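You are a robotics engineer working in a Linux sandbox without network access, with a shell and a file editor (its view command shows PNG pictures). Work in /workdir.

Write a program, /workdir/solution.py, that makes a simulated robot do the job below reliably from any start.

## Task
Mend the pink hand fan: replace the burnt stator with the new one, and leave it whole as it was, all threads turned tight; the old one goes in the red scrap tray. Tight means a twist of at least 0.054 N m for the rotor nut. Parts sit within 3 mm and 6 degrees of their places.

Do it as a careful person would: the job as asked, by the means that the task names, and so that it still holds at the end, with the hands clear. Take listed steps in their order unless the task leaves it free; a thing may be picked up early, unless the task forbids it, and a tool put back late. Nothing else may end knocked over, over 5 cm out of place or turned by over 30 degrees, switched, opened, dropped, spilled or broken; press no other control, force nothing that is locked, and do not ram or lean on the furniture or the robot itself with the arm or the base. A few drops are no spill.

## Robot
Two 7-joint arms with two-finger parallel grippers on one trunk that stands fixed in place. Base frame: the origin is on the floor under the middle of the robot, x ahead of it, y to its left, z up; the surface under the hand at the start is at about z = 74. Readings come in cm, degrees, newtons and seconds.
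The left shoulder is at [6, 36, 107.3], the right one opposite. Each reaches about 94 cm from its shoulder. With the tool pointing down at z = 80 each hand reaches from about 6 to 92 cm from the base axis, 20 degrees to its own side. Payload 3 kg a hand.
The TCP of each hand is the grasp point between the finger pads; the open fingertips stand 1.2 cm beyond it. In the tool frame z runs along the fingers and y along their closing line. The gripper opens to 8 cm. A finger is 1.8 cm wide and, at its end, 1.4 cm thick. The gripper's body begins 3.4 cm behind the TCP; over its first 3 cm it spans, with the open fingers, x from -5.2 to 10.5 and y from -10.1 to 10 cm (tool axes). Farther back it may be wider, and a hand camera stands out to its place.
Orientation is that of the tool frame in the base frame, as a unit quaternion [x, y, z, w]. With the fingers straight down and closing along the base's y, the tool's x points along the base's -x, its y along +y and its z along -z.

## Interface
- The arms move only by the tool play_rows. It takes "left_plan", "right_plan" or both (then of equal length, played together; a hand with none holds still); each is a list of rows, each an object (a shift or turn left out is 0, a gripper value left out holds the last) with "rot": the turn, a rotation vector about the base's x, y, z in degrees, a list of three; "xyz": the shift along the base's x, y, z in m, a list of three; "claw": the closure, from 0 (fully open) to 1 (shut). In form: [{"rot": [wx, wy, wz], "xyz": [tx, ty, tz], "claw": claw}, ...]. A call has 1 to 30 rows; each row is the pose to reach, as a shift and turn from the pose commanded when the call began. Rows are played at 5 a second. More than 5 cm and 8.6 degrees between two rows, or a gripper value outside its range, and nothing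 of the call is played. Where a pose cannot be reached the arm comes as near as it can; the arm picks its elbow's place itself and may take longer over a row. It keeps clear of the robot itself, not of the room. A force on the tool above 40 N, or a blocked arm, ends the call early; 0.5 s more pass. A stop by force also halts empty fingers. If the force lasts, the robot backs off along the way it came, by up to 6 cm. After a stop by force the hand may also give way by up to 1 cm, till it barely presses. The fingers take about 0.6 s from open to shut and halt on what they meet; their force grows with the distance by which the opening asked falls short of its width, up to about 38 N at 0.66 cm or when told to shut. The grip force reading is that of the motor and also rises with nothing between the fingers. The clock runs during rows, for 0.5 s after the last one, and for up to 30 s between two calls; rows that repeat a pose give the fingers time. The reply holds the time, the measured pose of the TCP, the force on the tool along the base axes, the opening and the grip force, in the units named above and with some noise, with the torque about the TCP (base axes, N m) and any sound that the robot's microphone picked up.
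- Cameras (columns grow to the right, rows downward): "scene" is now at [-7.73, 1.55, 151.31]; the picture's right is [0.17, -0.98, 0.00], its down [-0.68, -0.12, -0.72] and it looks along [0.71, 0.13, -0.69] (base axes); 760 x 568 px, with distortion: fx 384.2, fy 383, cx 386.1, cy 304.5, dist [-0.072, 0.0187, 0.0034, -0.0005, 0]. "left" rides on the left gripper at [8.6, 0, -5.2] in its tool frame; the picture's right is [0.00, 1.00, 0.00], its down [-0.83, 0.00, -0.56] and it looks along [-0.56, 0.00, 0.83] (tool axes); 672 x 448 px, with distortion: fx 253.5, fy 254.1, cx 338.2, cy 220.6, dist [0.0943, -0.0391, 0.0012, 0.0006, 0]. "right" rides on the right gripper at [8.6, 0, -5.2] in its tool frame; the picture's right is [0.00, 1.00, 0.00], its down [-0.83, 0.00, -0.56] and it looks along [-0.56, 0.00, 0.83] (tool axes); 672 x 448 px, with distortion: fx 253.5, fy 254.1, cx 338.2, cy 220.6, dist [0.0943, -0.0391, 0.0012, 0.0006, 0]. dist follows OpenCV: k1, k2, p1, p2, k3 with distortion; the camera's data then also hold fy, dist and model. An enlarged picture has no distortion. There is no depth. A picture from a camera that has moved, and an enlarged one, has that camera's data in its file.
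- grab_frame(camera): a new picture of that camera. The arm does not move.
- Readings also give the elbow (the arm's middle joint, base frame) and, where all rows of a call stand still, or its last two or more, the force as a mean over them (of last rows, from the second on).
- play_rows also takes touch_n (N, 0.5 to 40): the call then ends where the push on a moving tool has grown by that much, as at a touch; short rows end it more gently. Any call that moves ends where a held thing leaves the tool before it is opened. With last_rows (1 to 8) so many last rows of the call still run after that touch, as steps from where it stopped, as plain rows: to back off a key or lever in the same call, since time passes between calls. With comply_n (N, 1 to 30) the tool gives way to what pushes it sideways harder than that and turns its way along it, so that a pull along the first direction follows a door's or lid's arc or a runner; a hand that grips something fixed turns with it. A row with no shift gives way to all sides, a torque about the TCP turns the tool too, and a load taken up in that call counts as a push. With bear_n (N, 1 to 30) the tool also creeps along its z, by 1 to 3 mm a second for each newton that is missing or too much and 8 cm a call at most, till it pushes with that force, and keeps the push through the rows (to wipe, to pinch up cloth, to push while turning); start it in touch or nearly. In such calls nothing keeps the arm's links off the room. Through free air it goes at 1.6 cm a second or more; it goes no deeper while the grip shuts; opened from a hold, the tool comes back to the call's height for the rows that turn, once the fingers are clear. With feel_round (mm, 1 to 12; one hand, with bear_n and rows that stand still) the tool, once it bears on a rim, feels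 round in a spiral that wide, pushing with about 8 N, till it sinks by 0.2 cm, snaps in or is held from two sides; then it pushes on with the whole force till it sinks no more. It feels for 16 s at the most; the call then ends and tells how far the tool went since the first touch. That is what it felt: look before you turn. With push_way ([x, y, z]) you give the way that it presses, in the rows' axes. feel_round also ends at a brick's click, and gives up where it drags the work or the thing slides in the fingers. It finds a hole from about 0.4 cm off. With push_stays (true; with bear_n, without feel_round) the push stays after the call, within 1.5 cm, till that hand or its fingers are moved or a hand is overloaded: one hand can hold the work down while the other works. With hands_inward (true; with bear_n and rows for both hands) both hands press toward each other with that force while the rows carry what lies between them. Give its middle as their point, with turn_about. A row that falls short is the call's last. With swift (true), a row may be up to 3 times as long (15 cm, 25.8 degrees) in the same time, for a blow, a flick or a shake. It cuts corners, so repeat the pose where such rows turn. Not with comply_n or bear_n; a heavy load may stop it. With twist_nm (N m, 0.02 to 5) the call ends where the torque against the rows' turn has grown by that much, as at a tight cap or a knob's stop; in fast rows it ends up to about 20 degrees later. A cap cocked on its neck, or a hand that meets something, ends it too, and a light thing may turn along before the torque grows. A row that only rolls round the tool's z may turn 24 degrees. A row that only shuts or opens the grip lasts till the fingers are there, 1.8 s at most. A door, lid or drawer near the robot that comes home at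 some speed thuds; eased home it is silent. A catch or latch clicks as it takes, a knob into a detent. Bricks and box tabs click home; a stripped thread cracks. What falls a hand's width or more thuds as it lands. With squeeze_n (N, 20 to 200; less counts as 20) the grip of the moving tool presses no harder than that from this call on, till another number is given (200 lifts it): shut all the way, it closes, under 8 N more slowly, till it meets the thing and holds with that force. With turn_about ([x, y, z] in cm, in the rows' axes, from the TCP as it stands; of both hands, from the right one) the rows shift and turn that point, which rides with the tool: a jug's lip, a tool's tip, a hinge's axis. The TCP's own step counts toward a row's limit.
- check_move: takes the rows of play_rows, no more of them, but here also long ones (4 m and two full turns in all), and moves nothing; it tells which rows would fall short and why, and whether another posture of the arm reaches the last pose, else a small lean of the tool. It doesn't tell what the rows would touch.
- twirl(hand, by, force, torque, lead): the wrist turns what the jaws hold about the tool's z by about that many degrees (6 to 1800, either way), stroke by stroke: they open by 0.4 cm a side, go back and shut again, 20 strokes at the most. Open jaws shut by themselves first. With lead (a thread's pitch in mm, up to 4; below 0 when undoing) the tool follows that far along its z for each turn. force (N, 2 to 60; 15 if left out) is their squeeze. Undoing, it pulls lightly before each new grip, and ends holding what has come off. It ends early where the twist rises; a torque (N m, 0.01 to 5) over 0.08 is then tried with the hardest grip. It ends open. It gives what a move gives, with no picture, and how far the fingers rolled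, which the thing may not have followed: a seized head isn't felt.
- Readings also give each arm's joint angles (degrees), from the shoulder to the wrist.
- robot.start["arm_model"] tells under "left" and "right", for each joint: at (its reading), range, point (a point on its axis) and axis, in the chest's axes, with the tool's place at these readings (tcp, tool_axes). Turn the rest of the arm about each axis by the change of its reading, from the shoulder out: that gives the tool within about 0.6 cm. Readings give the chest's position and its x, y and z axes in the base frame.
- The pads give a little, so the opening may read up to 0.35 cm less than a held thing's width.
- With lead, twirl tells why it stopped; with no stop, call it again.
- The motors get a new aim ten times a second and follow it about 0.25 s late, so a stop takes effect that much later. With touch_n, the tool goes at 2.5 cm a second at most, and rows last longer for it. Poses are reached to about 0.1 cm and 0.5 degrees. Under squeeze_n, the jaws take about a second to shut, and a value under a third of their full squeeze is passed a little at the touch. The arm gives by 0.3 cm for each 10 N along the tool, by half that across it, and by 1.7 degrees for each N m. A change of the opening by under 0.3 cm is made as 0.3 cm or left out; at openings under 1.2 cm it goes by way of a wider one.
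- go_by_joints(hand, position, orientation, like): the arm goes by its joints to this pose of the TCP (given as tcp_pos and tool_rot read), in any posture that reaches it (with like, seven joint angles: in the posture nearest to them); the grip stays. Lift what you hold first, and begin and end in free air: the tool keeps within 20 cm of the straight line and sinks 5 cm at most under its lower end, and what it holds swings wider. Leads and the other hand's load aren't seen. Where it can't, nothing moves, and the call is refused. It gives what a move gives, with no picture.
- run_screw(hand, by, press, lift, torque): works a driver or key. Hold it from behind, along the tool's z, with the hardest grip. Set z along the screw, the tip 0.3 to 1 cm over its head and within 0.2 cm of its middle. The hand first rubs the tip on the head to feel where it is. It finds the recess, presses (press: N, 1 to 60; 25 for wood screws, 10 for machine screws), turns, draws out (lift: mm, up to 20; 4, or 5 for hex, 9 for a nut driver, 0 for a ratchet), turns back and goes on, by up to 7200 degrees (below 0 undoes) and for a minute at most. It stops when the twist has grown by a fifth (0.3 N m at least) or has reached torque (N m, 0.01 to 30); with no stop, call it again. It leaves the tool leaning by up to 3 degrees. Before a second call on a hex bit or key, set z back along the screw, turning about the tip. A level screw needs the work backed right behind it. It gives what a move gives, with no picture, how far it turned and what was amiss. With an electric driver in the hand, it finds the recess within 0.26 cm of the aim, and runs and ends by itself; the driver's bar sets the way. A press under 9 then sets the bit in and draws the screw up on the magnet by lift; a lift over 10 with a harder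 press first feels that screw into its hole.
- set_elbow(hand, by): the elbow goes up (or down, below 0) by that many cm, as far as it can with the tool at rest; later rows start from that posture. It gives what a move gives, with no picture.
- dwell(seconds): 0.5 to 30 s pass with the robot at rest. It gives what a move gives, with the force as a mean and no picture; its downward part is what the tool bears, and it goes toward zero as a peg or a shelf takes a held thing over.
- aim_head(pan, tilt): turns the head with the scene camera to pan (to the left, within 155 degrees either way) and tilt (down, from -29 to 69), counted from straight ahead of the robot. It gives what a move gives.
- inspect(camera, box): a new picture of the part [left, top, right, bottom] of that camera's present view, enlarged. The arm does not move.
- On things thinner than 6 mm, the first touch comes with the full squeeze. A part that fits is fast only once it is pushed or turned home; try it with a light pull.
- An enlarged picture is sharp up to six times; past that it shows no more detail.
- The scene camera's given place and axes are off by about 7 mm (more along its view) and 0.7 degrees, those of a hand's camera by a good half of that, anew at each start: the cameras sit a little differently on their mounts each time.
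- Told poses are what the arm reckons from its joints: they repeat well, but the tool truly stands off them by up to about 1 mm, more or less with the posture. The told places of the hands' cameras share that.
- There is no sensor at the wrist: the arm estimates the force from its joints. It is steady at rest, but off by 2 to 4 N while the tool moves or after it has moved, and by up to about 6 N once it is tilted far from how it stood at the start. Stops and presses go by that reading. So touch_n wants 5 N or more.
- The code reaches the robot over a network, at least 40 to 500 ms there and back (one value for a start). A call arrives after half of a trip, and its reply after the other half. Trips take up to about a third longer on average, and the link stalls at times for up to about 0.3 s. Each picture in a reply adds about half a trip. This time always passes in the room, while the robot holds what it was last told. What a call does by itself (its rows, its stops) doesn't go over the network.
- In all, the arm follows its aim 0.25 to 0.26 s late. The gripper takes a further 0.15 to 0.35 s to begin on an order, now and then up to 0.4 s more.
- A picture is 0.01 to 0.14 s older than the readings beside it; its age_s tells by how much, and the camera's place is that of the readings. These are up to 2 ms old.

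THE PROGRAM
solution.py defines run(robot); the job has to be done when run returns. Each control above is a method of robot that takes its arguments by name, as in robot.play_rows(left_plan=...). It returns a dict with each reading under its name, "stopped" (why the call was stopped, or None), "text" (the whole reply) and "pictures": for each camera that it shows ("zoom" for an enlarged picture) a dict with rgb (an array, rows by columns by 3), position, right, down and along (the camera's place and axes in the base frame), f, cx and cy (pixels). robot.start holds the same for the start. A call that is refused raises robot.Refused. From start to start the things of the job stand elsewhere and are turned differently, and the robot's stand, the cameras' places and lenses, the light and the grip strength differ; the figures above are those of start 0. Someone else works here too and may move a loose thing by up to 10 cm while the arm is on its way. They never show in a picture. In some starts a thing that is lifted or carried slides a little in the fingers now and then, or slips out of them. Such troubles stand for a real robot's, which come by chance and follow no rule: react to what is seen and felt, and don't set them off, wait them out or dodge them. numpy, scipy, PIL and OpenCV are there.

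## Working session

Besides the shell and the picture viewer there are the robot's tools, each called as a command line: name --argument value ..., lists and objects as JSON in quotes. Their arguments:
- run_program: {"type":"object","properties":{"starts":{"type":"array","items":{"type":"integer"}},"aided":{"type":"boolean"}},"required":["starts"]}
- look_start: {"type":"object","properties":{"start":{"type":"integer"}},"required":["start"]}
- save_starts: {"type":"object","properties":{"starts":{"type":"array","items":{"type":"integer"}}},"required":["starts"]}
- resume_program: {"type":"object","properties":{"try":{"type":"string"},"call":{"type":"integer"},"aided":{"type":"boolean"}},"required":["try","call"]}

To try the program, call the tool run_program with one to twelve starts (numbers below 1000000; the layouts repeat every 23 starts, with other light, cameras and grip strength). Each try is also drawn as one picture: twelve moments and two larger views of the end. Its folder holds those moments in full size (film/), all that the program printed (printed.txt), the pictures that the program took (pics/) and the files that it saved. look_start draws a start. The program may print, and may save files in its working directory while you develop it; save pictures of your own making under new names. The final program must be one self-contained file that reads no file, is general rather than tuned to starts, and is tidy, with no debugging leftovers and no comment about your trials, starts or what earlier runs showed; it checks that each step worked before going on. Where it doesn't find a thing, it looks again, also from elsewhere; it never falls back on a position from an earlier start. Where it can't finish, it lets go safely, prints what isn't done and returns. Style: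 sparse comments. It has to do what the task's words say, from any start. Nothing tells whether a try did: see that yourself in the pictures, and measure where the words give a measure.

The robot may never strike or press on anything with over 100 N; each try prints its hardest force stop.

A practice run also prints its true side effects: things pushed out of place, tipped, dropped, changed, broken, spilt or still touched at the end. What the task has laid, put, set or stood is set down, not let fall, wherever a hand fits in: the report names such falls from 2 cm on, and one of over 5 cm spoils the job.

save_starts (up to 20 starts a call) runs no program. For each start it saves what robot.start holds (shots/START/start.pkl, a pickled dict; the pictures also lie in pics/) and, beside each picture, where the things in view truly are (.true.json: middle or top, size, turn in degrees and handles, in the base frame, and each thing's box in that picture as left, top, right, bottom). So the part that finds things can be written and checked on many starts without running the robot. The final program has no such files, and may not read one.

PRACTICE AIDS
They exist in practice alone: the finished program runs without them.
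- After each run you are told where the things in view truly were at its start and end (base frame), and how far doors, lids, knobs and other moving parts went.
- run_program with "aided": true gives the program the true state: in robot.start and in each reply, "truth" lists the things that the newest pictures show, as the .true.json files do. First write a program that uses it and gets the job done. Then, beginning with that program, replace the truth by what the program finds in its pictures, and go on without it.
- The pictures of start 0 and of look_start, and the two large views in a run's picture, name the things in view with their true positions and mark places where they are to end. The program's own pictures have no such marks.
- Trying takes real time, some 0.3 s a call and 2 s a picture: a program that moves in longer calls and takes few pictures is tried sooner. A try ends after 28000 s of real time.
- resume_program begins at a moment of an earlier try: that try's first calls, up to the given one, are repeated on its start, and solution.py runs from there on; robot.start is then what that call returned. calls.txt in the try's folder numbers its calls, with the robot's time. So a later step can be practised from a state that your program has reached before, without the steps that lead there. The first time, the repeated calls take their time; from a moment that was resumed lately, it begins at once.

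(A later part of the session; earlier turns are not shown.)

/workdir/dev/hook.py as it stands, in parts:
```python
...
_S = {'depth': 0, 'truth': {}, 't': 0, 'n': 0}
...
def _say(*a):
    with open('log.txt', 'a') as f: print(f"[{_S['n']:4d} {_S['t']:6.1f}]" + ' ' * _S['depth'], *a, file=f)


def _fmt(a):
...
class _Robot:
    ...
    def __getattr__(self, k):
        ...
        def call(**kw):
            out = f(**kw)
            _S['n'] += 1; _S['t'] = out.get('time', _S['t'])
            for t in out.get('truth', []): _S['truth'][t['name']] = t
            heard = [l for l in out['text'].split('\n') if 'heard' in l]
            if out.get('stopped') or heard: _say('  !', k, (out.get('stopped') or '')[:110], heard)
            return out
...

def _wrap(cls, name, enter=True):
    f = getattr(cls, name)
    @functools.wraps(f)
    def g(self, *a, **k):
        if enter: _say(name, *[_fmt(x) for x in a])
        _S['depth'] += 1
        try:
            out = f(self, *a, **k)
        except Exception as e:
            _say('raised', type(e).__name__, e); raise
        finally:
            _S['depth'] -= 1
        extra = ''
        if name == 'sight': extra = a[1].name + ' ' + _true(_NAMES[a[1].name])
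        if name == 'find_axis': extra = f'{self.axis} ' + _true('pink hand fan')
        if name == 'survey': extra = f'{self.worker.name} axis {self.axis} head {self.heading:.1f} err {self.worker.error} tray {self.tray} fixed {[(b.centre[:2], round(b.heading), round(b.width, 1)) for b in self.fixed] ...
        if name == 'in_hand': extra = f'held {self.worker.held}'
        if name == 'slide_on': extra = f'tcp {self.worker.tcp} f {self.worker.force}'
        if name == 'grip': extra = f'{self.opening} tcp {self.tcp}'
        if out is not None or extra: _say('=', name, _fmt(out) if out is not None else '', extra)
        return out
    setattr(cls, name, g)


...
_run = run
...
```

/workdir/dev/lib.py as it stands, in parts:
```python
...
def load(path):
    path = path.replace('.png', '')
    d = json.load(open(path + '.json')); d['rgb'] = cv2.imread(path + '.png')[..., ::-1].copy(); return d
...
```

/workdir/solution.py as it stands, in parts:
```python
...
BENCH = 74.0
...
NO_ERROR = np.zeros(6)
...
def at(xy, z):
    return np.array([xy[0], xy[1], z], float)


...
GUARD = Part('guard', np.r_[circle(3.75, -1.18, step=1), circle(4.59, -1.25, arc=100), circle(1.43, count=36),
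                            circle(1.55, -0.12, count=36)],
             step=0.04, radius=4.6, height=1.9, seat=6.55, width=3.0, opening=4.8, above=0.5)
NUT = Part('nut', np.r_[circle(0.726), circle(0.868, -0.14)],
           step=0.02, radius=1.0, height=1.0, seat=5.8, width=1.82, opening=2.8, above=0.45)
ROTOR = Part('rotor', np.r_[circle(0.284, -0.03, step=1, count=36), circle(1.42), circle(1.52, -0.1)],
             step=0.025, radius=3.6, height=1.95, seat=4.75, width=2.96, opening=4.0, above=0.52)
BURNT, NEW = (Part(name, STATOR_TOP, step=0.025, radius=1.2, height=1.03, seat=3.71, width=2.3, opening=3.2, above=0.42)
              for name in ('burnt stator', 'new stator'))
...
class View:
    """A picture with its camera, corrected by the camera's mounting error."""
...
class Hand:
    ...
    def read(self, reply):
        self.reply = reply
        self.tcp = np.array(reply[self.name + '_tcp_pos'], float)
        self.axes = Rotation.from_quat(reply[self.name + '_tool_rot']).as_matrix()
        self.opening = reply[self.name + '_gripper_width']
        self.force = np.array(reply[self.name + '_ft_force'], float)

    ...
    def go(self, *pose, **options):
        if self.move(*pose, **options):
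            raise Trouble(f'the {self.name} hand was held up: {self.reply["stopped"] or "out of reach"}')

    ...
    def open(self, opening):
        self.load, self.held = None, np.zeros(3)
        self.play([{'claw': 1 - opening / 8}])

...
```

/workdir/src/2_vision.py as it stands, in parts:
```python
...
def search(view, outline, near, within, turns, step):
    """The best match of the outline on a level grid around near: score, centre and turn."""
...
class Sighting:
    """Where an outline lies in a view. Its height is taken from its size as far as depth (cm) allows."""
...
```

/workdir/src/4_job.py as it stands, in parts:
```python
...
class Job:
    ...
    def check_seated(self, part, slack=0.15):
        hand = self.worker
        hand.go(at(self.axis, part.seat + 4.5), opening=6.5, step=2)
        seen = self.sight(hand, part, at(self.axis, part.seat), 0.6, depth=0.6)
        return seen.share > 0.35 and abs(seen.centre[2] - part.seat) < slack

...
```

```bash
cd /workdir && cat runs/026_start0/log.txt | cut -c1-190 | tail -n +18; echo; tail -32 runs/026_start1/log.txt | head -18 | cut -c1-190
```

```text
[  34   64.1]   let_go
[  41   80.3]   park left
[  41   80.3]    put_down left [79.97 35.98 76.4 ] -0.23 0.00 4.80
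[  44   87.6]       ! play_rows stopped in row 13 (left hand): the force on the tool changed by as much as was asked; the commanded pose now l []
[  46   89.8]  undo_nut
[  50   98.0]   = find_axis  [74.01 15.98 79.02] true [69.9 16.  79.6] yaw -90.0 tilt 0
[  50   98.0]   grip_fitted nut -196.41
[  88  181.0]    = fan_raised False 
[  88  181.0]   = nut_holds False 
[  90  184.0]   park left
[  90  184.0]    put_down left [60.01 27.98 75.45] -20.23 0.00 2.80
[  94  191.2]       ! play_rows stopped in row 12 (left hand): the force on the tool changed by as much as was asked; the commanded pose now l []
[  96  193.4]  lift_off rotor
[ 100  197.7]   = find_axis  [73.87 15.95 78.99] true [69.8 15.9 79.6] yaw -90.0 tilt 0
[ 100  197.7]   grip_fitted rotor -0.23
[ 104  205.0]  park left
[ 104  205.0]   put_down left [49.87 19.95 76.47] -0.23 0.00 4.00
[ 108  213.7]      ! play_rows stopped in row 11 (left hand): the force on the tool changed by as much as was asked; the commanded pose now l []
[ 110  216.0]  lift_off burnt stator
[ 114  220.4]   = find_axis  [73.85 15.99 78.97] true [69.8 16.  79.6] yaw -89.0 tilt 0
[ 114  220.4]   grip_fitted burnt stator -0.23
[ 118  229.0]  scrap
[ 121  232.8]   put_down left [71.45 -8.96 76.15] -0.23 0 3.20
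[ 124  239.0]      ! play_rows stopped in row 13 (left hand): the force on the tool changed by as much as was asked; the commanded pose now l []
[ 126  241.4]  fit new stator 80.73
[ 126  241.4]   bring new stator -0.23
[ 126  241.4]    fetch new stator
[ 126  241.4]     pick left new stator -0.23 0
[ 131  248.6]      = sight <[55.9  39.23 75.05] share 0.71 score 0.63> new stator true [55.9  39.3  75.15] yaw -10.0 tilt 0
[ 135  254.8]     = pick True 
[ 138  259.0]    = find_axis  [73.91 16.03 79.01] true [69.8 16.  79.6] yaw -89.0 tilt 0
[ 139  259.0]     = sight <[73.77 16.01 87.57] share 0.58 score 0.46> new stator true [73.9  16.   87.55] yaw -10.0 tilt 0
[ 139  259.0]    = in_hand <[73.77 16.01 87.57] share 0.58 score 0.46> held [ 0.12 -0.02  0.44]
[ 139  259.0]   = bring <[73.77 16.01 87.57] share 0.58 score 0.46> 
[ 140  260.6]   slide_on new stator 80.73 77.71
[ 146  271.9]      ! play_rows stopped in row 16 (left hand): the force on the tool changed by as much as was asked; the commanded pose now l []
[ 146  271.9]   = slide_on  tcp [74.08 16.03 78.17] f [0.4 0.3 1.5]
[ 149  274.2]    = sight <[73.96 15.95 77.77] share 0.63 score 0.42> new stator true [74.   15.9  77.75] yaw -34.0 tilt 0
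[ 149  274.2]   = check_seated True 
[ 149  274.2]  fit rotor 80.50
[ 149  274.2]   bring rotor -0.23
[ 149  274.2]    fetch rotor
[ 149  274.2]     pick left rotor -0.23 0
[ 154  279.5]      = sight <[49.9  19.98 75.95] share 0.76 score 0.41> rotor true [50.2 20.  76. ] yaw -89.0 tilt 0
[ 158  285.6]     = pick True 
[ 161  289.6]    = find_axis  [73.95 15.96 79.  ] true [69.9 16.  79.6] yaw -90.0 tilt 0
[ 162  289.6]     = sight <[73.85 16.03 87.53] share 0.82 score 0.60> rotor true [74.1 16.1 87.5] yaw -89.0 tilt 0
[ 162  289.6]    = in_hand <[73.85 16.03 87.53] share 0.82 score 0.60> held [0.12 0.02 0.51]
[ 162  289.6]   = bring <[73.85 16.03 87.53] share 0.82 score 0.60> 
[ 162  289.6]   slide_on rotor 80.50 78.75
[ 167  296.9]      ! play_rows stopped in row 12 (left hand): the force on the tool changed by as much as was asked; the commanded pose now l []
[ 169  298.0]    = find_axis  [73.98 15.95 79.03] true [69.9 16.  79.6] yaw -90.0 tilt 0
[ 170  298.0]     = sight <[73.94 15.98 87.54] share 0.85 score 0.55> rotor true [74.2 16.  87.6] yaw -90.0 tilt 0
[ 170  298.0]    = in_hand <[73.94 15.98 87.54] share 0.85 score 0.55> held [ 0.08 -0.02  0.43]
[ 175  304.1]      ! play_rows stopped in row 5 (left hand): the force on the tool changed by as much as was asked; the commanded pose now li []
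[ 177  305.1]    = find_axis  [74.04 15.97 79.03] true [70.  16.  79.6] yaw -90.0 tilt 0
[ 178  305.1]     = sight <[73.97 15.98 87.49] share 0.73 score 0.58> rotor true [74.2 16.  87.6] yaw -90.0 tilt 1
[ 178  305.1]    = in_hand <[73.97 15.98 87.49] share 0.73 score 0.58> held [-0.06  0.01  0.49]
[ 183  311.7]      ! play_rows stopped in row 7 (left hand): the force on the tool changed by as much as was asked; the commanded pose now li []
[ 185  312.7]    = find_axis  [74.   15.97 79.04] true [69.9 16.  79.6] yaw -90.0 tilt 0
[ 186  312.7]     = sight <[74.01 15.99 87.46] share 0.70 score 0.57> rotor true [74.2 16.  87.5] yaw -90.0 tilt 1
[ 186  312.7]    = in_hand <[74.01 15.99 87.46] share 0.70 score 0.57> held [-0.08  0.01  0.49]
[ 191  321.7]      ! play_rows stopped in row 20 (left hand): the force on the tool changed by as much as was asked; the commanded pose now l []
[ 191  321.7]   = slide_on  tcp [73.97 16.05 79.27] f [ 0.4 -0.5  2.2]
[ 194  324.4]    = sight <[73.87 16.06 78.8 ] share 0.69 score 0.37> rotor true [74.2 16.1 78.8] yaw -90.0 tilt 0
[ 194  324.4]   = check_seated True 
[ 194  324.4]  screw_nut
[ 194  324.4]   bring nut 63.58
[ 194  324.4]    fetch nut
[ 194  324.4]     pick left nut -20.23 0
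[ 199  330.2]      = sight <[59.92 27.99 75.01] share 0.85 score 0.57> nut true [60. 28. 75.] yaw 5.0 tilt 0
[ 203  336.6]     = pick True 
[ 206  341.6]    = find_axis  [73.91 16.04 79.02] true [69.8 16.  79.6] yaw -89.0 tilt 0
[ 207  341.6]     = sight <[73.96 16.03 87.51] share 0.86 score 0.52> nut true [74.  16.1 87.5] yaw 88.0 tilt 0
[ 207  341.6]    = in_hand <[73.96 16.03 87.51] share 0.86 score 0.52> held [-0.06  0.07  0.45]
[ 207  341.6]   = bring <[73.96 16.03 87.51] share 0.86 score 0.52> 
[ 207  341.6]   slide_on nut 80.43 80.28
[ 212  348.0]      ! play_rows stopped in row 6 (left hand): the force on the tool changed by as much as was asked; the commanded pose now li []
[ 212  348.0]   = slide_on  tcp [73.98 15.92 80.9 ] f [ 0.7 -1.2  1.3]
[ 215  352.4]    = fan_raised True 
[ 216  354.1]   = nut_holds True 
[ 245  418.8]  tighten_nut
[ 245  418.8]   take_hold
[ 252  436.1]      ! play_rows stopped in row 12 (right hand): the force on the tool changed by as much as was asked; the commanded pose now  []
[ 254  438.7]   = find_axis  [73.85 16.1  79.03] true [69.7 16.1 79.6] yaw -90.0 tilt 0
[ 282  470.1]    = sight <[73.87 16.03 79.98] share 0.83 score 0.41> nut true [73.9 16.1 79.9] yaw 87.0 tilt 0
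[ 282  470.1]   = check_seated False 
[ 282  470.1]   let_go
[ 288  486.1]   raised Trouble the nut does not come tight
[ 288  486.1]  raised Trouble the nut does not come tight
[ 288  486.1] Traceback (most recent call last):
  File "solution.py", line 1069, in run
    _run(_Robot(robot))
    ~~~~^^^^^^^^^^^^^^^
  File "solution.py", line 991, in run
    Job(robot).mend()
    ~~~~~~~~~~~~~~~^^
  File "solution.py", line 1045, in g
    out = f(self, *a, **k)
  File "solution.py", line 981, in mend
    self.tighten_nut()
    ~~~~~~~~~~~~~~~~^^
  File "solution.py", line 1045, in g
    out = f(self, *a, **k)
  File "solution.py", line 955, in tighten_nut
    raise Trouble('the nut does not come tight')
<run_path>.Trouble: the nut does not come tight

[ 288  486.1] END

[ 131  281.7]      = sight <[51.55 24.47 75.05] share 0.65 score 0.64> new stator true [51.5  24.4  75.15] yaw -130.0 tilt 0
[ 135  289.0]     = pick True 
[ 138  293.5]    = find_axis  [69.08  5.95 79.  ] true [65.   5.9 79.6] yaw -90.0 tilt 0
[ 139  293.5]     = sight <[69.05  6.03 87.61] share 0.58 score 0.49> new stator true [69.1   6.   87.65] yaw -130.0 tilt 0
[ 139  293.5]    = in_hand <[69.05  6.03 87.61] share 0.58 score 0.49> held [0.12 0.05 0.42]
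[ 139  293.5]   = bring <[69.05  6.03 87.61] share 0.58 score 0.49> 
[ 140  296.0]   slide_on new stator 80.73 77.71
[ 146  308.7]      ! play_rows stopped in row 16 (left hand): the force on the tool changed by as much as was asked; the commanded pose now l []
[ 146  308.7]   = slide_on  tcp [69.18  5.82 78.11] f [ 0.3 -0.1  1. ]
[ 149  311.5]    = sight <[68.36  6.17 77.89] share 0.16 score 0.02> new stator true [69.1   6.1  81.05] yaw -153.0 tilt 1
[ 149  311.5]   = check_seated False 
[ 149  311.5]   raised Trouble the new stator does not sit right
[ 149  311.5]  raised Trouble the new stator does not sit right
[ 149  311.5] Traceback (most recent call last):
  File "solution.py", line 1069, in run
    _run(_Robot(robot))
    ~~~~^^^^^^^^^^^^^^^
  File "solution.py", line 991, in run
```

View /workdir/runs/026_start1/film.png

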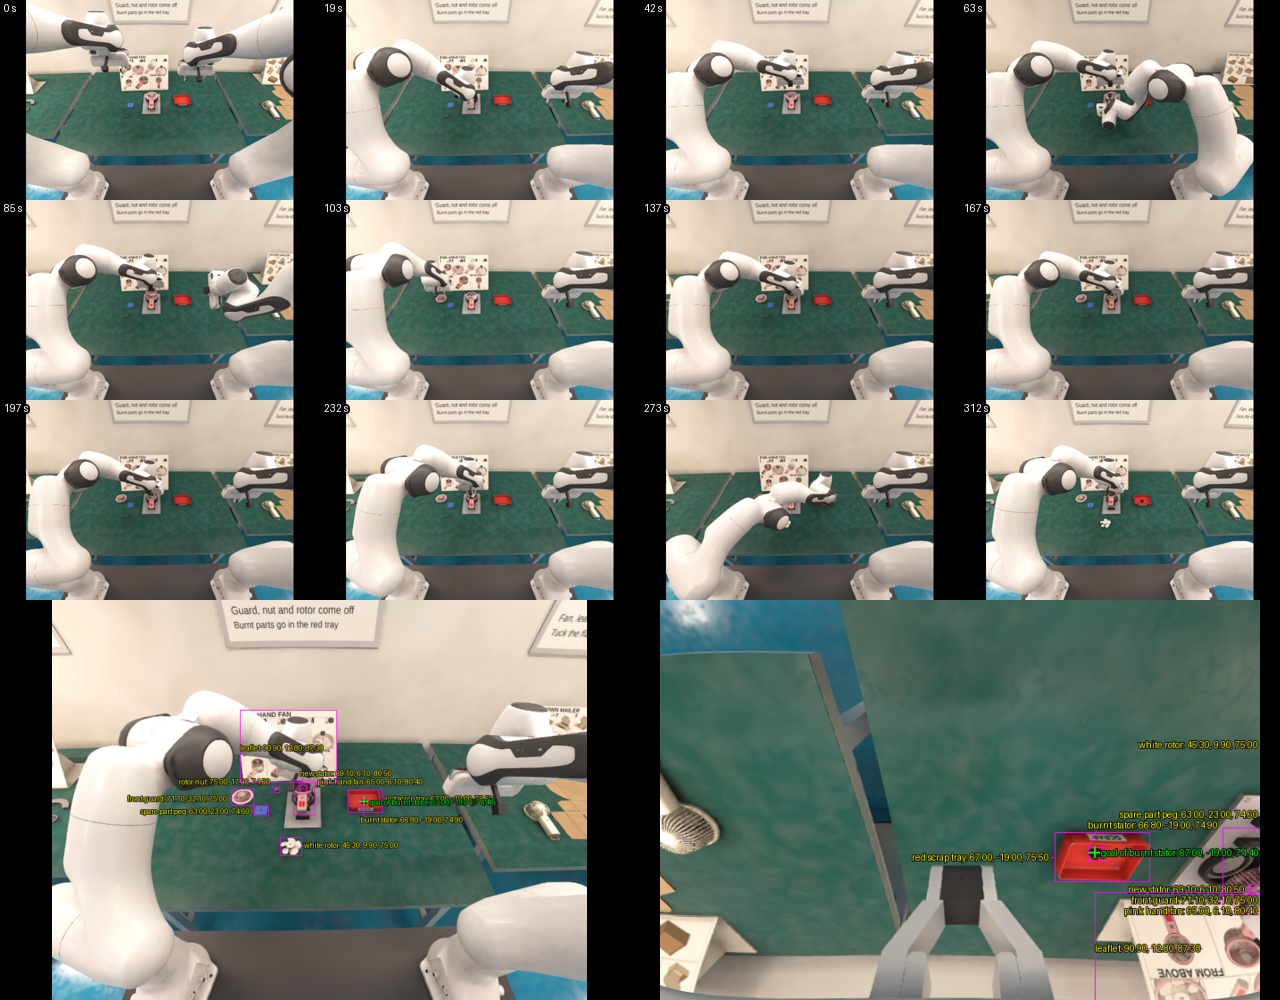

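```bash
cd /workdir && python - <<'EOF'
p='dev/hook.py'; s=open(p).read()
s=s.replace('''def _wrap(cls, name, enter=True):''','''import pickle, os
_SAVED = {}


class _P(pickle.Pickler):
    def persistent_id(self, o):
        if isinstance(o, Part): return ('part', o.name)
        if isinstance(o, _Robot): return ('robot',)
        if isinstance(o, type) and globals().get(o.__name__) is o: return ('cls', o.__name__)
        if o is NO_ERROR: return ('noerr',)
        if isinstance(o, View):
            if id(o) not in _SAVED:
                _SAVED[id(o)] = (f'view{len(_SAVED)}.pkl', o)
                pickle.dump((o.picture, o.origin, o.axes), open(_SAVED[id(o)][0], 'wb'))
            return ('view', _SAVED[id(o)][0])


def _load(robot, folder, n):
    class U(pickle.Unpickler):
        def persistent_load(self, k):
            if k[0] == 'part': return {p.name: p for p in (GUARD, NUT, ROTOR, BURNT, NEW)}[k[1]]
            if k[0] == 'robot': return robot
            if k[0] == 'cls': return globals()[k[1]]
            if k[0] == 'noerr': return NO_ERROR
            pic, origin, axes = pickle.load(open(f'/workdir/runs/{folder}/{k[1]}', 'rb'))
            v = View(pic); v.origin, v.axes = origin, axes
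            return v
    _S['n'] = n
    return U(open(f'/workdir/runs/{folder}/state{n}.pkl', 'rb')).load()


def _dump(job):
    for h in job.hands: h.reply = {k: v for k, v in h.reply.items() if k not in ('pictures', 'truth')}
    if not os.path.exists(f"state{_S['n']}.pkl"): _P(open(f"state{_S['n']}.pkl", 'wb')).dump(job)


def _wrap(cls, name, enter=True):''')
s=s.replace('''        if enter: _say(name, *[_fmt(x) for x in a])
''','''        if enter: _say(name, *[_fmt(x) for x in a]); _dump(self)
''')
s=s.replace("        _run(_Robot(robot))","        globals().get('experiment', _run)(_Robot(robot))")
s=s.replace('''            if out.get('stopped') or heard: _say('  !', k, (out.get('stopped') or '')[:110], heard)''','''            why = (out.get('stopped') or '').split('; the commanded')[0].replace('the force on the tool changed by as much as was asked', 'touch')
            if why or heard:
                h = 'left' if 'left_plan' in kw or kw.get('hand') == 'left' else 'right'
                _say('  !', why[:140], heard or '', out.get(h + '_tcp_pos'), out.get(h + '_ft_force'))''')
open(p,'w').write(s)
p='src/4_job.py'; s=open(p).read()
s=s.replace('''        hand.go(at(self.axis, part.seat + 4.5), opening=6.5, step=2)
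''','''        hand.go(at(self.axis, BENCH + 9.5), step=2)
        hand.open(6.5)
''')
open(p,'w').write(s)
EOF
cat > dev/build.sh <<'EOF'
#!/bin/sh
cd /workdir && cat src/*.py > solution.py
if [ "$1" != "final" ]; then cat dev/hook.py $1 >> solution.py; fi
python -c "import ast;ast.parse(open('/workdir/solution.py').read())"
EOF
dev/build.sh; grep -h -i -B1 -A3 "twirl" runs/02[0-2]*/printed.txt | cut -c1-330 | head -30; nproc; df -h /workdir | tail -1
```

```text
2
/dev/vda        252G  1.8G   80G   3% /
```

run_program --starts '[1,2,3,8,13,14,17,19]' --aided true

```text
start 1: the program ran to its end; ended at 548 s after 281 calls; force stops 0; side effects: none; picture: runs/027_start1/film.png
truly, at the start (base frame, cm): new stator middle [51.5, 24.4, 74.6], turned -130.0 degrees; white rotor middle [69.2, 6.0, 77.8], turned -90.0 degrees; front guard middle [69.0, 6.0, 79.6], turned -90.0 degrees; rework scrap top [67.0, -19.0, 74.4], turned -90.0 degrees; red scrap tray middle [67.0, -19.0, 75.5], turned -90.0 degrees; spare part peg middle [63.0, 23.0, 74.6], turned -90.0 degrees; pink hand fan middle [64.8, 6.0, 77.2], turned -90.0 degrees
truly, at the end (base frame, cm): white rotor middle [69.3, 5.9, 77.8], turned -91.0 degrees; rotor nut middle [69.2, 5.9, 79.4], turned 78.0 degrees; front guard middle [71.1, 32.0, 75.0], turned 90.0 degrees; burnt stator middle [66.8, -19.0, 74.9], turned -111.0 degrees; rework scrap top [67.0, -19.0, 74.4], turned -90.0 degrees; pink hand fan middle [65.0, 6.0, 77.2], turned -91.0 degrees; spare part peg middle [63.0, 23.0, 74.6], turned -90.0 degrees; leaflet middle [90.9, 12.8, 87.3], turned -88.0 degrees; red scrap tray middle [67.0, -19.0, 75.5], turned -90.0 degrees
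EXC Trouble the nut does not come tight ['mend', 'tighten_nut']

start 2: the program ran to its end; ended at 244 s after 132 calls; force stops 0; side effects: none; picture: runs/027_start2/film.png
truly, at the start (base frame, cm): new stator middle [89.5, 10.0, 74.6], turned -126.0 degrees; white rotor middle [79.2, 16.0, 77.8], turned -90.0 degrees; front guard middle [79.0, 16.0, 79.6], turned -90.0 degrees; rework scrap top [77.0, -9.0, 74.4], turned -90.0 degrees; spare part peg middle [73.0, 33.0, 74.6], turned -90.0 degrees; pink hand fan middle [74.9, 16.0, 77.2], turned -90.0 degrees; red scrap tray middle [77.0, -9.0, 75.5], turned -90.0 degrees
truly, at the end (base frame, cm): new stator middle [89.5, 10.0, 74.6], turned -126.0 degrees; white rotor middle [63.3, 31.8, 75.0], turned -95.0 degrees; rotor nut middle [83.1, 28.0, 74.5], turned 56.0 degrees; front guard middle [83.2, 40.0, 75.0], turned 90.0 degrees; burnt stator middle [76.7, -9.3, 74.9], turned -100.0 degrees; rework scrap top [77.0, -9.0, 74.4], turned -90.0 degrees; red scrap tray middle [77.0, -9.0, 75.5], turned -90.0 degrees; pink hand fan middle [74.8, 15.9, 77.2], turned -90.0 degrees; leaflet middle [106.7, 16.7, 87.3], turned -79.0 degrees; spare part peg middle [73.0, 33.0, 74.6], turned -90.0 degrees
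EXC Trouble the new stator lies out of reach ['mend', 'fit', 'bring', 'fetch']

start 3: the program ran to its end; ended at 611 s after 297 calls; force stops 0; side effects: none; picture: runs/027_start3/film.png
truly, at the start (base frame, cm): new stator middle [81.6, 7.2, 74.6], turned -165.0 degrees; white rotor middle [79.2, -4.0, 77.8], turned -90.0 degrees; front guard middle [79.0, -4.0, 79.6], turned -90.0 degrees; rework scrap top [77.0, -29.0, 74.4], turned -90.0 degrees; spare part peg middle [73.0, 13.0, 74.6], turned -90.0 degrees; pink hand fan middle [74.8, -4.0, 77.2], turned -90.0 degrees; red scrap tray middle [77.0, -29.0, 75.5], turned -90.0 degrees
truly, at the end (base frame, cm): new stator middle [78.9, -3.9, 77.2], turned -150.0 degrees; white rotor middle [79.1, -3.8, 77.8], turned -88.0 degrees; rotor nut middle [78.9, -3.8, 79.4], turned 75.0 degrees; front guard middle [62.8, -19.9, 75.0], turned 96.0 degrees; rework scrap top [77.0, -29.0, 74.4], turned -90.0 degrees; pink hand fan middle [74.8, -3.9, 77.2], turned -89.0 degrees; spare part peg middle [73.0, 13.0, 74.6], turned -90.0 degrees; leaflet middle [104.3, -3.1, 87.3], turned -100.0 degrees; red scrap tray middle [77.0, -29.0, 75.5], turned -90.0 degrees
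EXC Trouble the nut does not come tight ['mend', 'tighten_nut']

start 8: the program ran to its end; ended at 340 s after 192 calls; force stops 0; side effects: rework nut is still touched; picture: runs/027_start8/film.png
truly, at the start (base frame, cm): new stator middle [53.2, 16.2, 74.6], turned -8.0 degrees; white rotor middle [64.2, 6.0, 77.8], turned -90.0 degrees; front guard middle [64.0, 6.0, 79.6], turned -90.0 degrees; rework scrap top [62.0, -19.0, 74.4], turned -90.0 degrees; red scrap tray middle [62.0, -19.0, 75.5], turned -90.0 degrees; spare part peg middle [58.0, 23.0, 74.6], turned -90.0 degrees; pink hand fan middle [59.8, 6.0, 77.2], turned -90.0 degrees
truly, at the end (base frame, cm): white rotor middle [64.1, 6.2, 77.9], turned -89.0 degrees; rotor nut middle [63.9, 6.3, 80.0], turned -179.0 degrees; front guard middle [70.0, 22.1, 75.0], turned 90.0 degrees; burnt stator middle [62.1, -19.0, 74.9], turned -89.0 degrees; rework scrap top [62.0, -19.0, 74.4], turned -90.0 degrees; pink hand fan middle [59.8, 6.2, 77.3], turned -89.0 degrees; spare part peg middle [58.0, 23.0, 74.6], turned -90.0 degrees; leaflet middle [90.2, 5.6, 87.3], turned -102.0 degrees; red scrap tray middle [62.0, -19.0, 75.5], turned -90.0 degrees
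EXC Trouble the nut does not take the thread ['mend', 'screw_nut']

start 13: the program ran to its end; ended at 323 s after 195 calls; force stops 0; side effects: rework fan was pushed out of place; rework nut is still touched; picture: runs/027_start13/film.png
truly, at the start (base frame, cm): new stator middle [73.1, 13.3, 74.6], turned -169.0 degrees; white rotor middle [64.2, 16.0, 77.8], turned -90.0 degrees; front guard middle [64.0, 16.0, 79.6], turned -90.0 degrees; rework scrap top [62.0, -9.0, 74.4], turned -90.0 degrees; spare part peg middle [58.0, 33.0, 74.6], turned -90.0 degrees; pink hand fan middle [59.9, 16.0, 77.2], turned -90.0 degrees; red scrap tray middle [62.0, -9.0, 75.5], turned -90.0 degrees
truly, at the end (base frame, cm): new stator middle [64.1, 16.0, 88.4], turned -149.0 degrees; white rotor middle [64.3, 16.0, 89.0], turned -89.0 degrees; rotor nut middle [64.1, 16.0, 91.1], turned 87.0 degrees; front guard middle [70.0, 32.0, 75.0], turned 90.0 degrees; burnt stator middle [62.2, -9.2, 74.9], turned -90.0 degrees; rework scrap top [62.0, -9.0, 74.4], turned -90.0 degrees; pink hand fan middle [60.0, 16.0, 88.3], turned -90.0 degrees; spare part peg middle [58.0, 33.0, 74.6], turned -90.0 degrees; leaflet middle [87.6, 21.5, 87.3], turned -93.0 degrees; red scrap tray middle [62.0, -9.0, 75.5], turned -90.0 degrees
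EXC Trouble the rim of the fan is not where it was ['mend', 'screw_nut', 'slide_on', 'find_axis']

start 14: the program ran to its end; ended at 537 s after 273 calls; force stops 0; side effects: none; picture: runs/027_start14/film.png
truly, at the start (base frame, cm): new stator middle [42.6, -0.5, 74.6], turned 147.0 degrees; white rotor middle [64.2, -4.0, 77.8], turned -90.0 degrees; front guard middle [64.0, -4.0, 79.6], turned -90.0 degrees; rework scrap top [62.0, -29.0, 74.4], turned -90.0 degrees; spare part peg middle [58.0, 13.0, 74.6], turned -90.0 degrees; leaflet middle [86.3, 3.2, 87.3], turned -102.0 degrees; pink hand fan middle [59.8, -4.0, 77.2], turned -90.0 degrees; red scrap tray middle [62.0, -29.0, 75.5], turned -90.0 degrees
truly, at the end (base frame, cm): white rotor middle [64.1, -3.9, 77.8], turned -90.0 degrees; rotor nut middle [63.9, -3.9, 79.4], turned 66.0 degrees; front guard middle [48.0, -19.9, 75.0], turned 87.0 degrees; burnt stator middle [62.0, -29.0, 74.9], turned -89.0 degrees; rework scrap top [62.0, -29.0, 74.4], turned -90.0 degrees; pink hand fan middle [59.7, -3.9, 77.2], turned -90.0 degrees; spare part peg middle [58.0, 13.0, 74.6], turned -90.0 degrees; leaflet middle [86.3, 3.2, 87.3], turned -102.0 degrees; red scrap tray middle [62.0, -29.0, 75.5], turned -90.0 degrees
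EXC Trouble the nut does not come tight ['mend', 'tighten_nut']

start 17: the program ran to its end; ended at 430 s after 249 calls; force stops 0; side effects: rework nut is still touched; picture: runs/027_start17/film.png
truly, at the start (base frame, cm): new stator middle [68.4, 23.0, 74.6], turned -20.0 degrees; white rotor middle [74.2, -4.0, 77.8], turned -90.0 degrees; front guard middle [74.0, -4.0, 79.6], turned -90.0 degrees; rework scrap top [72.0, -29.0, 74.4], turned -90.0 degrees; red scrap tray middle [72.0, -29.0, 75.5], turned -90.0 degrees; pink hand fan middle [69.8, -4.0, 77.2], turned -90.0 degrees; spare part peg middle [68.0, 13.0, 74.6], turned -90.0 degrees
truly, at the end (base frame, cm): new stator middle [74.2, -4.0, 77.3], turned -31.0 degrees; white rotor middle [74.4, -4.0, 77.9], turned -83.0 degrees; rotor nut middle [74.2, -4.0, 80.0], turned -179.0 degrees; front guard middle [58.2, -20.0, 75.0], turned 96.0 degrees; burnt stator middle [72.1, -29.0, 74.9], turned -89.0 degrees; rework scrap top [72.0, -29.0, 74.4], turned -90.0 degrees; pink hand fan middle [70.1, -4.0, 77.4], turned -90.0 degrees; spare part peg middle [68.0, 13.0, 74.6], turned -90.0 degrees; leaflet middle [99.4, 1.7, 87.3], turned -100.0 degrees; red scrap tray middle [72.0, -29.0, 75.5], turned -90.0 degrees
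EXC Trouble the nut does not take the thread ['mend', 'screw_nut']

start 19: the program ran to its end; ended at 331 s after 192 calls; force stops 0; side effects: rework nut is still touched; picture: runs/027_start19/film.png
truly, at the start (base frame, cm): new stator middle [60.3, 21.0, 74.6], turned -3.0 degrees; white rotor middle [74.2, 6.0, 77.8], turned -90.0 degrees; front guard middle [74.0, 6.0, 79.6], turned -90.0 degrees; rework scrap top [72.0, -19.0, 74.4], turned -90.0 degrees; red scrap tray middle [72.0, -19.0, 75.5], turned -90.0 degrees; pink hand fan middle [69.8, 6.0, 77.2], turned -90.0 degrees; spare part peg middle [68.0, 23.0, 74.6], turned -90.0 degrees
truly, at the end (base frame, cm): white rotor middle [74.0, 6.1, 77.9], turned -90.0 degrees; rotor nut middle [73.8, 6.1, 80.0], turned -180.0 degrees; front guard middle [80.0, 22.0, 75.0], turned 90.0 degrees; burnt stator middle [72.0, -18.0, 74.9], turned -119.0 degrees; rework scrap top [71.9, -19.0, 74.4], turned -90.0 degrees; pink hand fan middle [69.7, 6.1, 77.3], turned -90.0 degrees; spare part peg middle [68.0, 23.0, 74.6], turned -90.0 degrees; leaflet middle [99.0, 10.5, 87.3], turned -107.0 degrees; red scrap tray middle [71.9, -19.0, 75.5], turned -90.0 degrees
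EXC Trouble the nut does not take the thread ['mend', 'screw_nut']
```

```bash
cd /workdir; for s in 1 3 8 13 14 17 19; do echo "== $s"; sed -n '/fit new stator/,/Traceback/p' runs/027_start$s/log.txt | grep -E "in_hand|find_axis|slide_on|stopped|raised|check_seated|nut_holds" | grep -v "raised Tr" | sed -e 's/ stopped in row/r/; s/ (left hand): touch//; s/ (right hand): touch//; s/ score [0-9.]*//; s/true.*//; s/^\[ *\([0-9]*\) *[0-9.]*\] */\1 /' | awk '{printf "%s | ", $0} /= slide_on/{print ""}' | sed 's/  */ /g' | cut -c1-900; echo; done
```

```text
== 1
138 = find_axis [69.04 6.02 79. ] | 139 = in_hand <[68.94 6.02 87.61] share 0.60> held [0.18 0.08 0.45] | 140 slide_on new stator 80.73 77.71 | 146 !r 7 [69.19, 5.87, 79.12] [0.4, 0.0, 1.6] | 148 = find_axis [69.07 5.98 79.01] | 149 = in_hand <[69. 6.02 87.62] share 0.42> held [-0.01 -0.01 0.42] | 155 !r 16 [69.22, 5.92, 78.1] [-0.3, 0.5, 0.8] | 155 = slide_on tcp [69.22 5.92 78.1 ] f [-0.3 0.5 0.8] | 
159 = check_seated True | 171 = find_axis [69.05 5.98 79. ] | 172 = in_hand <[68.95 5.99 87.52] share 0.79> held [ 0.08 -0. 0.51] | 172 slide_on rotor 80.50 78.75 | 177 !r 21 [69.16, 5.95, 79.28] [-0.3, -0.4, 0.9] | 177 = slide_on tcp [69.16 5.95 79.28] f [-0.3 -0.4 0.9] | 
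181 = check_seated True | 192 = find_axis [69.11 5.93 79.01] | 193 = in_hand <[69. 5.93 87.57] share 0.82> held [ 0.14 -0.01 0.43] | 193 slide_on nut 80.43 80.28 | 198 !r 5 [69.19, 6.04, 80.89] [-0.8, 0.7, 0.9] | 198 = slide_on tcp [69.19 6.04 80.89] f [-0.8 0.7 0.9] | 
202 = nut_holds True | 238 !r 12 [60.09, 5.93, 79.68] [1.7, 0.1, -0.9] | 240 = find_axis [69.19 6. 78.97] | 275 = check_seated False | 

== 3
153 !r 11 [64.8, 8.25, 75.56] [-1.1, 1.6, -0.2] | 168 = find_axis [78.85 -3.83 79. ] | 169 = in_hand <[78.87 -3.81 87.63] share 0.57> held [ 0.04 -0.01 0.36] | 170 slide_on new stator 80.73 77.71 | 176 !r 13 [78.94, -3.87, 78.14] [-1.7, 0.8, 0.6] | 176 = slide_on tcp [78.94 -3.87 78.14] f [-1.7 0.8 0.6] | 
180 = check_seated True | 192 = find_axis [78.89 -3.82 78.99] | 193 = in_hand <[78.95 -3.78 87.41] share 0.82> held [-0.09 0.06 0.57] | 193 slide_on rotor 80.50 78.75 | 198 !r 20 [78.85, -3.91, 79.35] [-2.0, -0.9, 1.4] | 198 = slide_on tcp [78.85 -3.91 79.35] f [-2. -0.9 1.4] | 
202 = check_seated True | 214 = find_axis [78.93 -3.83 79.01] | 215 = in_hand <[78.81 -3.75 87.65] share 0.71> held [-0.04 -0.08 0.41] | 215 slide_on nut 80.43 80.28 | 220 !r 4 [79.0, -3.88, 80.88] [-0.5, -0.4, 0.7] | 220 = slide_on tcp [79. -3.88 80.88] f [-0.5 -0.4 0.7] | 
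224 = nut_holds True | 260 !r 11 [70.0, -3.85, 79.68] [0.7, -0.3, 0.3] | 262 = find_axis [78.91 -3.78 78.98] | 291 = check_seated False | 

== 8
138 = find_axis [63.95 6.17 78.94] | 139 = in_hand <[63.95 6.18 87.59] share 0.56> held [0.02 0.03 0.37] | 140 slide_on new stator 80.73 77.71 | 146 !r 15 [63.98, 6.13, 78.07] [0.9, -1.5, 3.1] | 146 = slide_on tcp [63.98 6.13 78.07] f [ 0.9 -1.5 3.1] | 
150 = check_seated True | 162 = find_axis [63.97 6.17 78.96] | 163 = in_hand <[63.89 6.23 87.46] share 0.87> held [0.05 0.03 0.56] | 163 slide_on rotor 80.50 78.75 | 168 !r 20 [64.06, 6.11, 79.23] [0.2, -1.4, 3.1] | 168 = slide_on tcp [64.06 6.11 79.23] f [ 0.2 -1.4 3.1] | 
172 = check_seated True | 183 = find_axis [63.96 6.16 78.96] | 184 = in_hand <[64.01 6.21 87.52] share 0.84> held [ 0.05 -0.02 0.44] | 184 slide_on nut 80.43 80.28 | 189 !r 6 [63.98, 6.13, 80.91] [-1.4, -1.2, 2.1] | 189 = slide_on tcp [63.98 6.13 80.91] f [-1.4 -1.2 2.1] | 
192 = fan_raised False | 192 = nut_holds False | 

== 13
138 = find_axis [64.07 15.89 79.04] | 139 = in_hand <[64.01 15.91 87.65] share 0.57> held [ 0.03 -0.06 0.34] | 140 slide_on new stator 80.73 77.71 | 146 !r 13 [64.11, 16.01, 78.12] [-2.4, -0.7, 1.2] | 146 = slide_on tcp [64.11 16.01 78.12] f [-2.4 -0.7 1.2] | 
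150 = check_seated True | 162 = find_axis [64.06 15.88 79.02] | 163 = in_hand <[64.05 15.81 87.63] share 0.79> held [ 0. -0.1 0.39] | 163 slide_on rotor 80.50 78.75 | 168 !r 18 [64.1, 15.97, 79.22] [1.2, -0.8, -0.6] | 168 = slide_on tcp [64.1 15.97 79.22] f [ 1.2 -0.8 -0.6] | 
172 = check_seated True | 183 = find_axis [64.08 15.86 79.03] | 184 = in_hand <[63.99 15.82 87.64] share 0.81> held [ 0.01 -0.01 0.32] | 184 slide_on nut 80.43 80.28 | 189 !r 5 [64.11, 15.87, 80.82] [0.0, 1.6, -1.1] | 

== 14
138 = find_axis [63.79 -3.97 79. ] | 139 = in_hand <[63.75 -3.97 87.66] share 0.57> held [ 0.07 -0.04 0.41] | 140 slide_on new stator 80.73 77.71 | 146 !r 16 [63.91, -3.9, 78.09] [-1.2, 1.0, 1.3] | 146 = slide_on tcp [63.91 -3.9 78.09] f [-1.2 1. 1.3] | 
150 = check_seated True | 161 = find_axis [63.83 -3.92 79.01] | 162 = in_hand <[63.8 -3.99 87.52] share 0.83> held [-0.01 -0.03 0.52] | 162 slide_on rotor 80.50 78.75 | 167 !r 20 [63.82, -3.87, 79.25] [-0.8, 1.0, 3.2] | 167 = slide_on tcp [63.82 -3.87 79.25] f [-0.8 1. 3.2] | 
171 = check_seated True | 184 = find_axis [63.92 -3.86 78.97] | 185 = in_hand <[63.73 -3.96 87.61] share 0.83> held [-0.07 -0.01 0.44] | 185 slide_on nut 80.43 80.28 | 190 !r 6 [64.03, -3.79, 80.89] [0.2, 0.9, 1.6] | 190 = slide_on tcp [64.03 -3.79 80.89] f [0.2 0.9 1.6] | 
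194 = nut_holds True | 230 !r 11 [54.97, -3.89, 79.68] [1.5, 0.6, 4.8] | 232 = find_axis [63.88 -3.82 78.96] | 267 = check_seated False | 

== 17
153 !r 12 [57.99, 7.99, 75.43] [-0.2, -0.6, 0.0] | 168 = find_axis [74.01 -3.99 79.03] | 169 = in_hand <[73.84 -4.01 87.7 ] share 0.55> held [ 0.13 -0.03 0.37] | 170 slide_on new stator 80.73 77.71 | 176 !r 4 [74.18, -4.0, 79.45] [-0.9, 0.0, -0.7] | 178 = find_axis [74.05 -3.95 79.02] | 179 = in_hand <[74.04 -3.92 87.29] share 0.57> held [-0. 0.05 0.68] | 185 !r 15 [74.18, -3.97, 78.39] [-0.6, -0.7, 0.0] | 185 = slide_on tcp [74.18 -3.97 78.39] f [-0.6 -0.7 0. ] | 
189 = check_seated True | 201 = find_axis [74.09 -3.98 79. ] | 202 = in_hand <[73.86 -3.96 87.46] share 0.83> held [ 0.11 -0.06 0.55] | 202 slide_on rotor 80.50 78.75 | 207 !r 12 [74.23, -3.93, 80.34] [-1.0, 1.2, 0.6] | 209 = find_axis [74.11 -3.91 79.01] | 210 = in_hand <[73.86 -4.01 87.51] share 0.77> held [0.13 0.02 0.42] | 215 !r 5 [74.29, -3.92, 80.96] [0.2, 0.0, 0.1] | 217 = find_axis [74.16 -3.89 79. ] | 218 = in_hand <[74.02 -3.92 87.55] share 0.83> held [0.09 0.06 0.39] | 223 !r 19 [74.21, -3.93, 79.33] [0.3, 0.2, -0.7] | 223 = slide_on tcp [74.21 -3.93 79.33] f [ 0.3 0.2 -0.7] | 
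227 = check_seated True | 240 = find_axis [74.22 -3.91 78.95] | 241 = in_hand <[74.26 -3.85 87.54] share 0.76> held [ 0.08 -0.04 0.45] | 241 slide_on nut 80.43 80.28 | 246 !r 6 [74.19, -3.95, 80.9] [-0.8, 0.0, 0.9] | 246 = slide_on tcp [74.19 -3.95 80.9 ] f [-0.8 0. 0.9] | 
249 = fan_raised False | 249 = nut_holds False | 

== 19
138 = find_axis [73.96 6.24 78.99] | 139 = in_hand <[73.9 6.33 87.67] share 0.55> held [0.06 0.03 0.39] | 140 slide_on new stator 80.73 77.71 | 146 !r 16 [74.04, 6.18, 78.09] [0.4, 0.0, 1.2] | 146 = slide_on tcp [74.04 6.18 78.09] f [0.4 0. 1.2] | 
150 = check_seated True | 161 = find_axis [73.99 6.19 78.99] | 162 = in_hand <[74.01 6.27 87.5 ] share 0.85> held [-0.03 0.05 0.48] | 162 slide_on rotor 80.50 78.75 | 167 !r 19 [73.96, 6.15, 79.3] [-1.0, -0.7, 0.0] | 167 = slide_on tcp [73.96 6.15 79.3 ] f [-1. -0.7 0. ] | 
171 = check_seated True | 183 = find_axis [74.01 6.14 78.96] | 184 = in_hand <[73.89 6.22 87.52] share 0.87> held [0.01 0.14 0.52] | 184 slide_on nut 80.43 80.28 | 189 !r 7 [74.16, 6.04, 80.9] [-0.5, -0.3, 0.5] | 189 = slide_on tcp [74.16 6.04 80.9 ] f [-0.5 -0.3 0.5] | 
192 = fan_raised False | 192 = nut_holds False | 
```

```bash
cd /workdir && cat >> dev/lib.py <<'EOF'
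import pickle, re, os
def state(folder, n=None):
    if n is None: n = max(int(f.split('state')[-1][:-4]) for f in glob.glob(f'/workdir/runs/{folder}/state*.pkl'))
    class U(pickle.Unpickler):
        def persistent_load(self, k):
            if k[0] == 'part': return {p.name: p for p in (GUARD, NUT, ROTOR, BURNT, NEW)}[k[1]]
            if k[0] == 'robot': return None
            if k[0] == 'cls': return globals()[k[1]]
            if k[0] == 'noerr': return NO_ERROR
            pic, origin, axes = pickle.load(open(f'/workdir/runs/{folder}/{k[1]}', 'rb'))
            v = View(pic); v.origin, v.axes = origin, axes
            return v
    return U(open(f'/workdir/runs/{folder}/state{n}.pkl', 'rb')).load()
def pic(folder, n, error=NO_ERROR):
    return View(load(glob.glob(f'/workdir/runs/{folder}/pics/{n:03d}_*.png')[0]), error)
def tcp_of(view, hand):
    axes = view.told @ hand.mount[1].T
    return np.array(view.picture['position']) - axes @ hand.mount[0], axes
EOF
cat > dev/t11.py <<'EOF'
exec(open('dev/lib.py').read())
P={p.name:p for p in (NUT,ROTOR,NEW)}
for s in (1,3,8,13,14,17,19):
    f=f'027_start{s}'; job=state(f); h=job.worker
    L=open(f'runs/{f}/log.txt').read().split('\n'); done=set(); out=[]
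    for i,l in enumerate(L):
        if '= in_hand' in l:
            n=int(l[1:5]); name=re.search(r'> (.*?) true',L[i-1]).group(1)
            if name in done: continue
            done.add(name); part=P[name]
            v=pic(f,n,h.error); tcp,axes=tcp_of(v,h)
            near=tcp+axes@[0,0,part.above]
            a=Sighting(v,part.outline,near,0.5,0.3,step=part.step); b=Sighting(v,part.outline,near,0.5,0.002,step=part.step)
            out.append(f"{name[:5]} free {((a.centre-tcp)@axes).round(2)} fixed {((b.centre-tcp)@axes).round(2)[:2]}")
    print(s,' | '.join(out))
EOF
python dev/t11.py; for s in 1 3 13 14; do grep -E "nut true" runs/027_start$s/log.txt | tail -2 | cut -c1-150; done
```

```text
[ 193  374.7]     = sight <[69.    5.93 87.57] share 0.82 score 0.56> nut true [69.1  6.  87.5] yaw 81.0 tilt 0
[ 275  530.4]    = sight <[69.23  5.86 79.95] share 0.79 score 0.39> nut true [69.2  5.9 79.9] yaw 78.0 tilt 0
[ 215  440.6]     = sight <[78.81 -3.75 87.65] share 0.71 score 0.43> nut true [78.8 -3.8 87.6] yaw 80.0 tilt 0
[ 291  594.1]    = sight <[78.97 -3.81 79.97] share 0.83 score 0.47> nut true [78.9 -3.8 79.9] yaw 75.0 tilt 0
[ 176  302.5]      = sight <[50.06 27.86 75.02] share 0.79 score 0.57> nut true [50.1 27.9 75. ] yaw 7.0 tilt 0
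[ 184  313.4]     = sight <[63.99 15.82 87.64] share 0.81 score 0.46> nut true [64.  16.  87.6] yaw 87.0 tilt 1
[ 185  364.8]     = sight <[63.73 -3.96 87.61] share 0.83 score 0.50> nut true [63.7 -4.  87.6] yaw 68.0 tilt 0
[ 267  520.4]    = sight <[63.91 -3.87 79.95] share 0.90 score 0.51> nut true [63.9 -3.9 79.9] yaw 66.0 tilt 0Traceback (most recent call last):
  File "/workdir/dev/t11.py", line 11, in <module>
    v=pic(f,n,h.error); tcp,axes=tcp_of(v,h)
  File "<string>", line 37, in pic
IndexError: list index out of range
```

```bash
cd /workdir && ls runs/027_start1/pics | grep png | tr '\n' ' '; sed -n '136,141p' runs/027_start1/calls.txt | cut -c1-150
```

```text
000_left.png 000_right.png 000_scene.png 006_zoom.png 009_zoom.png 011_zoom.png 014_zoom.png 016_zoom.png 019_zoom.png 021_left.png 024_left.png 026_zoom.png 038_zoom.png 066_zoom.png 114_zoom.png 127_zoom.png 143_zoom.png 151_left.png 162_zoom.png 170_zoom.png 171_zoom.png 181_zoom.png 182_zoom.png 193_zoom.png 198_zoom.png 206_zoom.png 207_zoom.png 217_zoom.png 221_zoom.png 229_zoom.png 230_zoom.png 238_zoom.png 281_zoom.png 290_zoom.png 296_zoom.png 302_zoom.png 309_zoom.png 315_zoom.png 318_zoom.png 136 287.3 s play_rows
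137 289.7 s play_rows
138 290.0 s inspect
139 290.6 s inspect
140 292.1 s play_rows
141 293.5 s play_rows
```

```bash
cd /workdir && cat >> dev/lib.py <<'EOF'
def picpath(folder, n):
    calls = [int(l.split()[0]) for l in open(f'/workdir/runs/{folder}/calls.txt') if l[0].isdigit() and l.split()[-1] in ('inspect', 'grab_frame')]
    files = sorted((f for f in glob.glob(f'/workdir/runs/{folder}/pics/*.png') if '/000_' not in f), key=lambda f: int(f.split('/')[-1].split('_')[0]))
    return files[calls.index(n) - len(calls)]
def pic(folder, n, error=NO_ERROR):
    return View(load(picpath(folder, n)), error)
EOF
python dev/t11.py
```

```text
1 new s free [0.07 0.   0.36] fixed [-0.01  0.01] | rotor free [0.07 0.   0.48] fixed [0.01 0.  ] | nut free [0.07 0.   0.43] fixed [0.04 0.  ]
3 new s free [-0.02  0.03  0.41] fixed [-0.04  0.03] | rotor free [-0.08  0.04  0.59] fixed [0.01 0.03] | nut free [-0.02  0.03  0.43] fixed [-0.06  0.03]
8 new s free [0.   0.03 0.34] fixed [-0.1   0.03] | rotor free [0.08 0.03 0.54] fixed [0.1  0.03] | nut free [0.03 0.03 0.49] fixed [0.09 0.03]
13 new s free [ 0.04 -0.03  0.32] fixed [-0.1  -0.02] | rotor free [ 0.04 -0.03  0.38] fixed [-0.21 -0.01] | nut free [-0.   -0.03  0.31] fixed [-0.22 -0.04]
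14 new s free [0.04 0.01 0.35] fixed [-0.05  0.02] | rotor free [-0.02  0.01  0.48] fixed [-0.08  0.01] | nut free [0.04 0.01 0.45] fixed [0.05 0.01]
17 new s free [ 0.11 -0.03  0.31] fixed [-0.03 -0.04] | rotor free [ 0.13 -0.04  0.54] fixed [ 0.15 -0.04] | nut free [-0.04 -0.04  0.48] fixed [ 0.   -0.04]
19 new s free [0.01 0.03 0.37] fixed [-0.06  0.03] | rotor free [-0.05  0.03  0.51] fixed [-0.06  0.03] | nut free [0.06 0.02 0.47] fixed [0.09 0.02]
```

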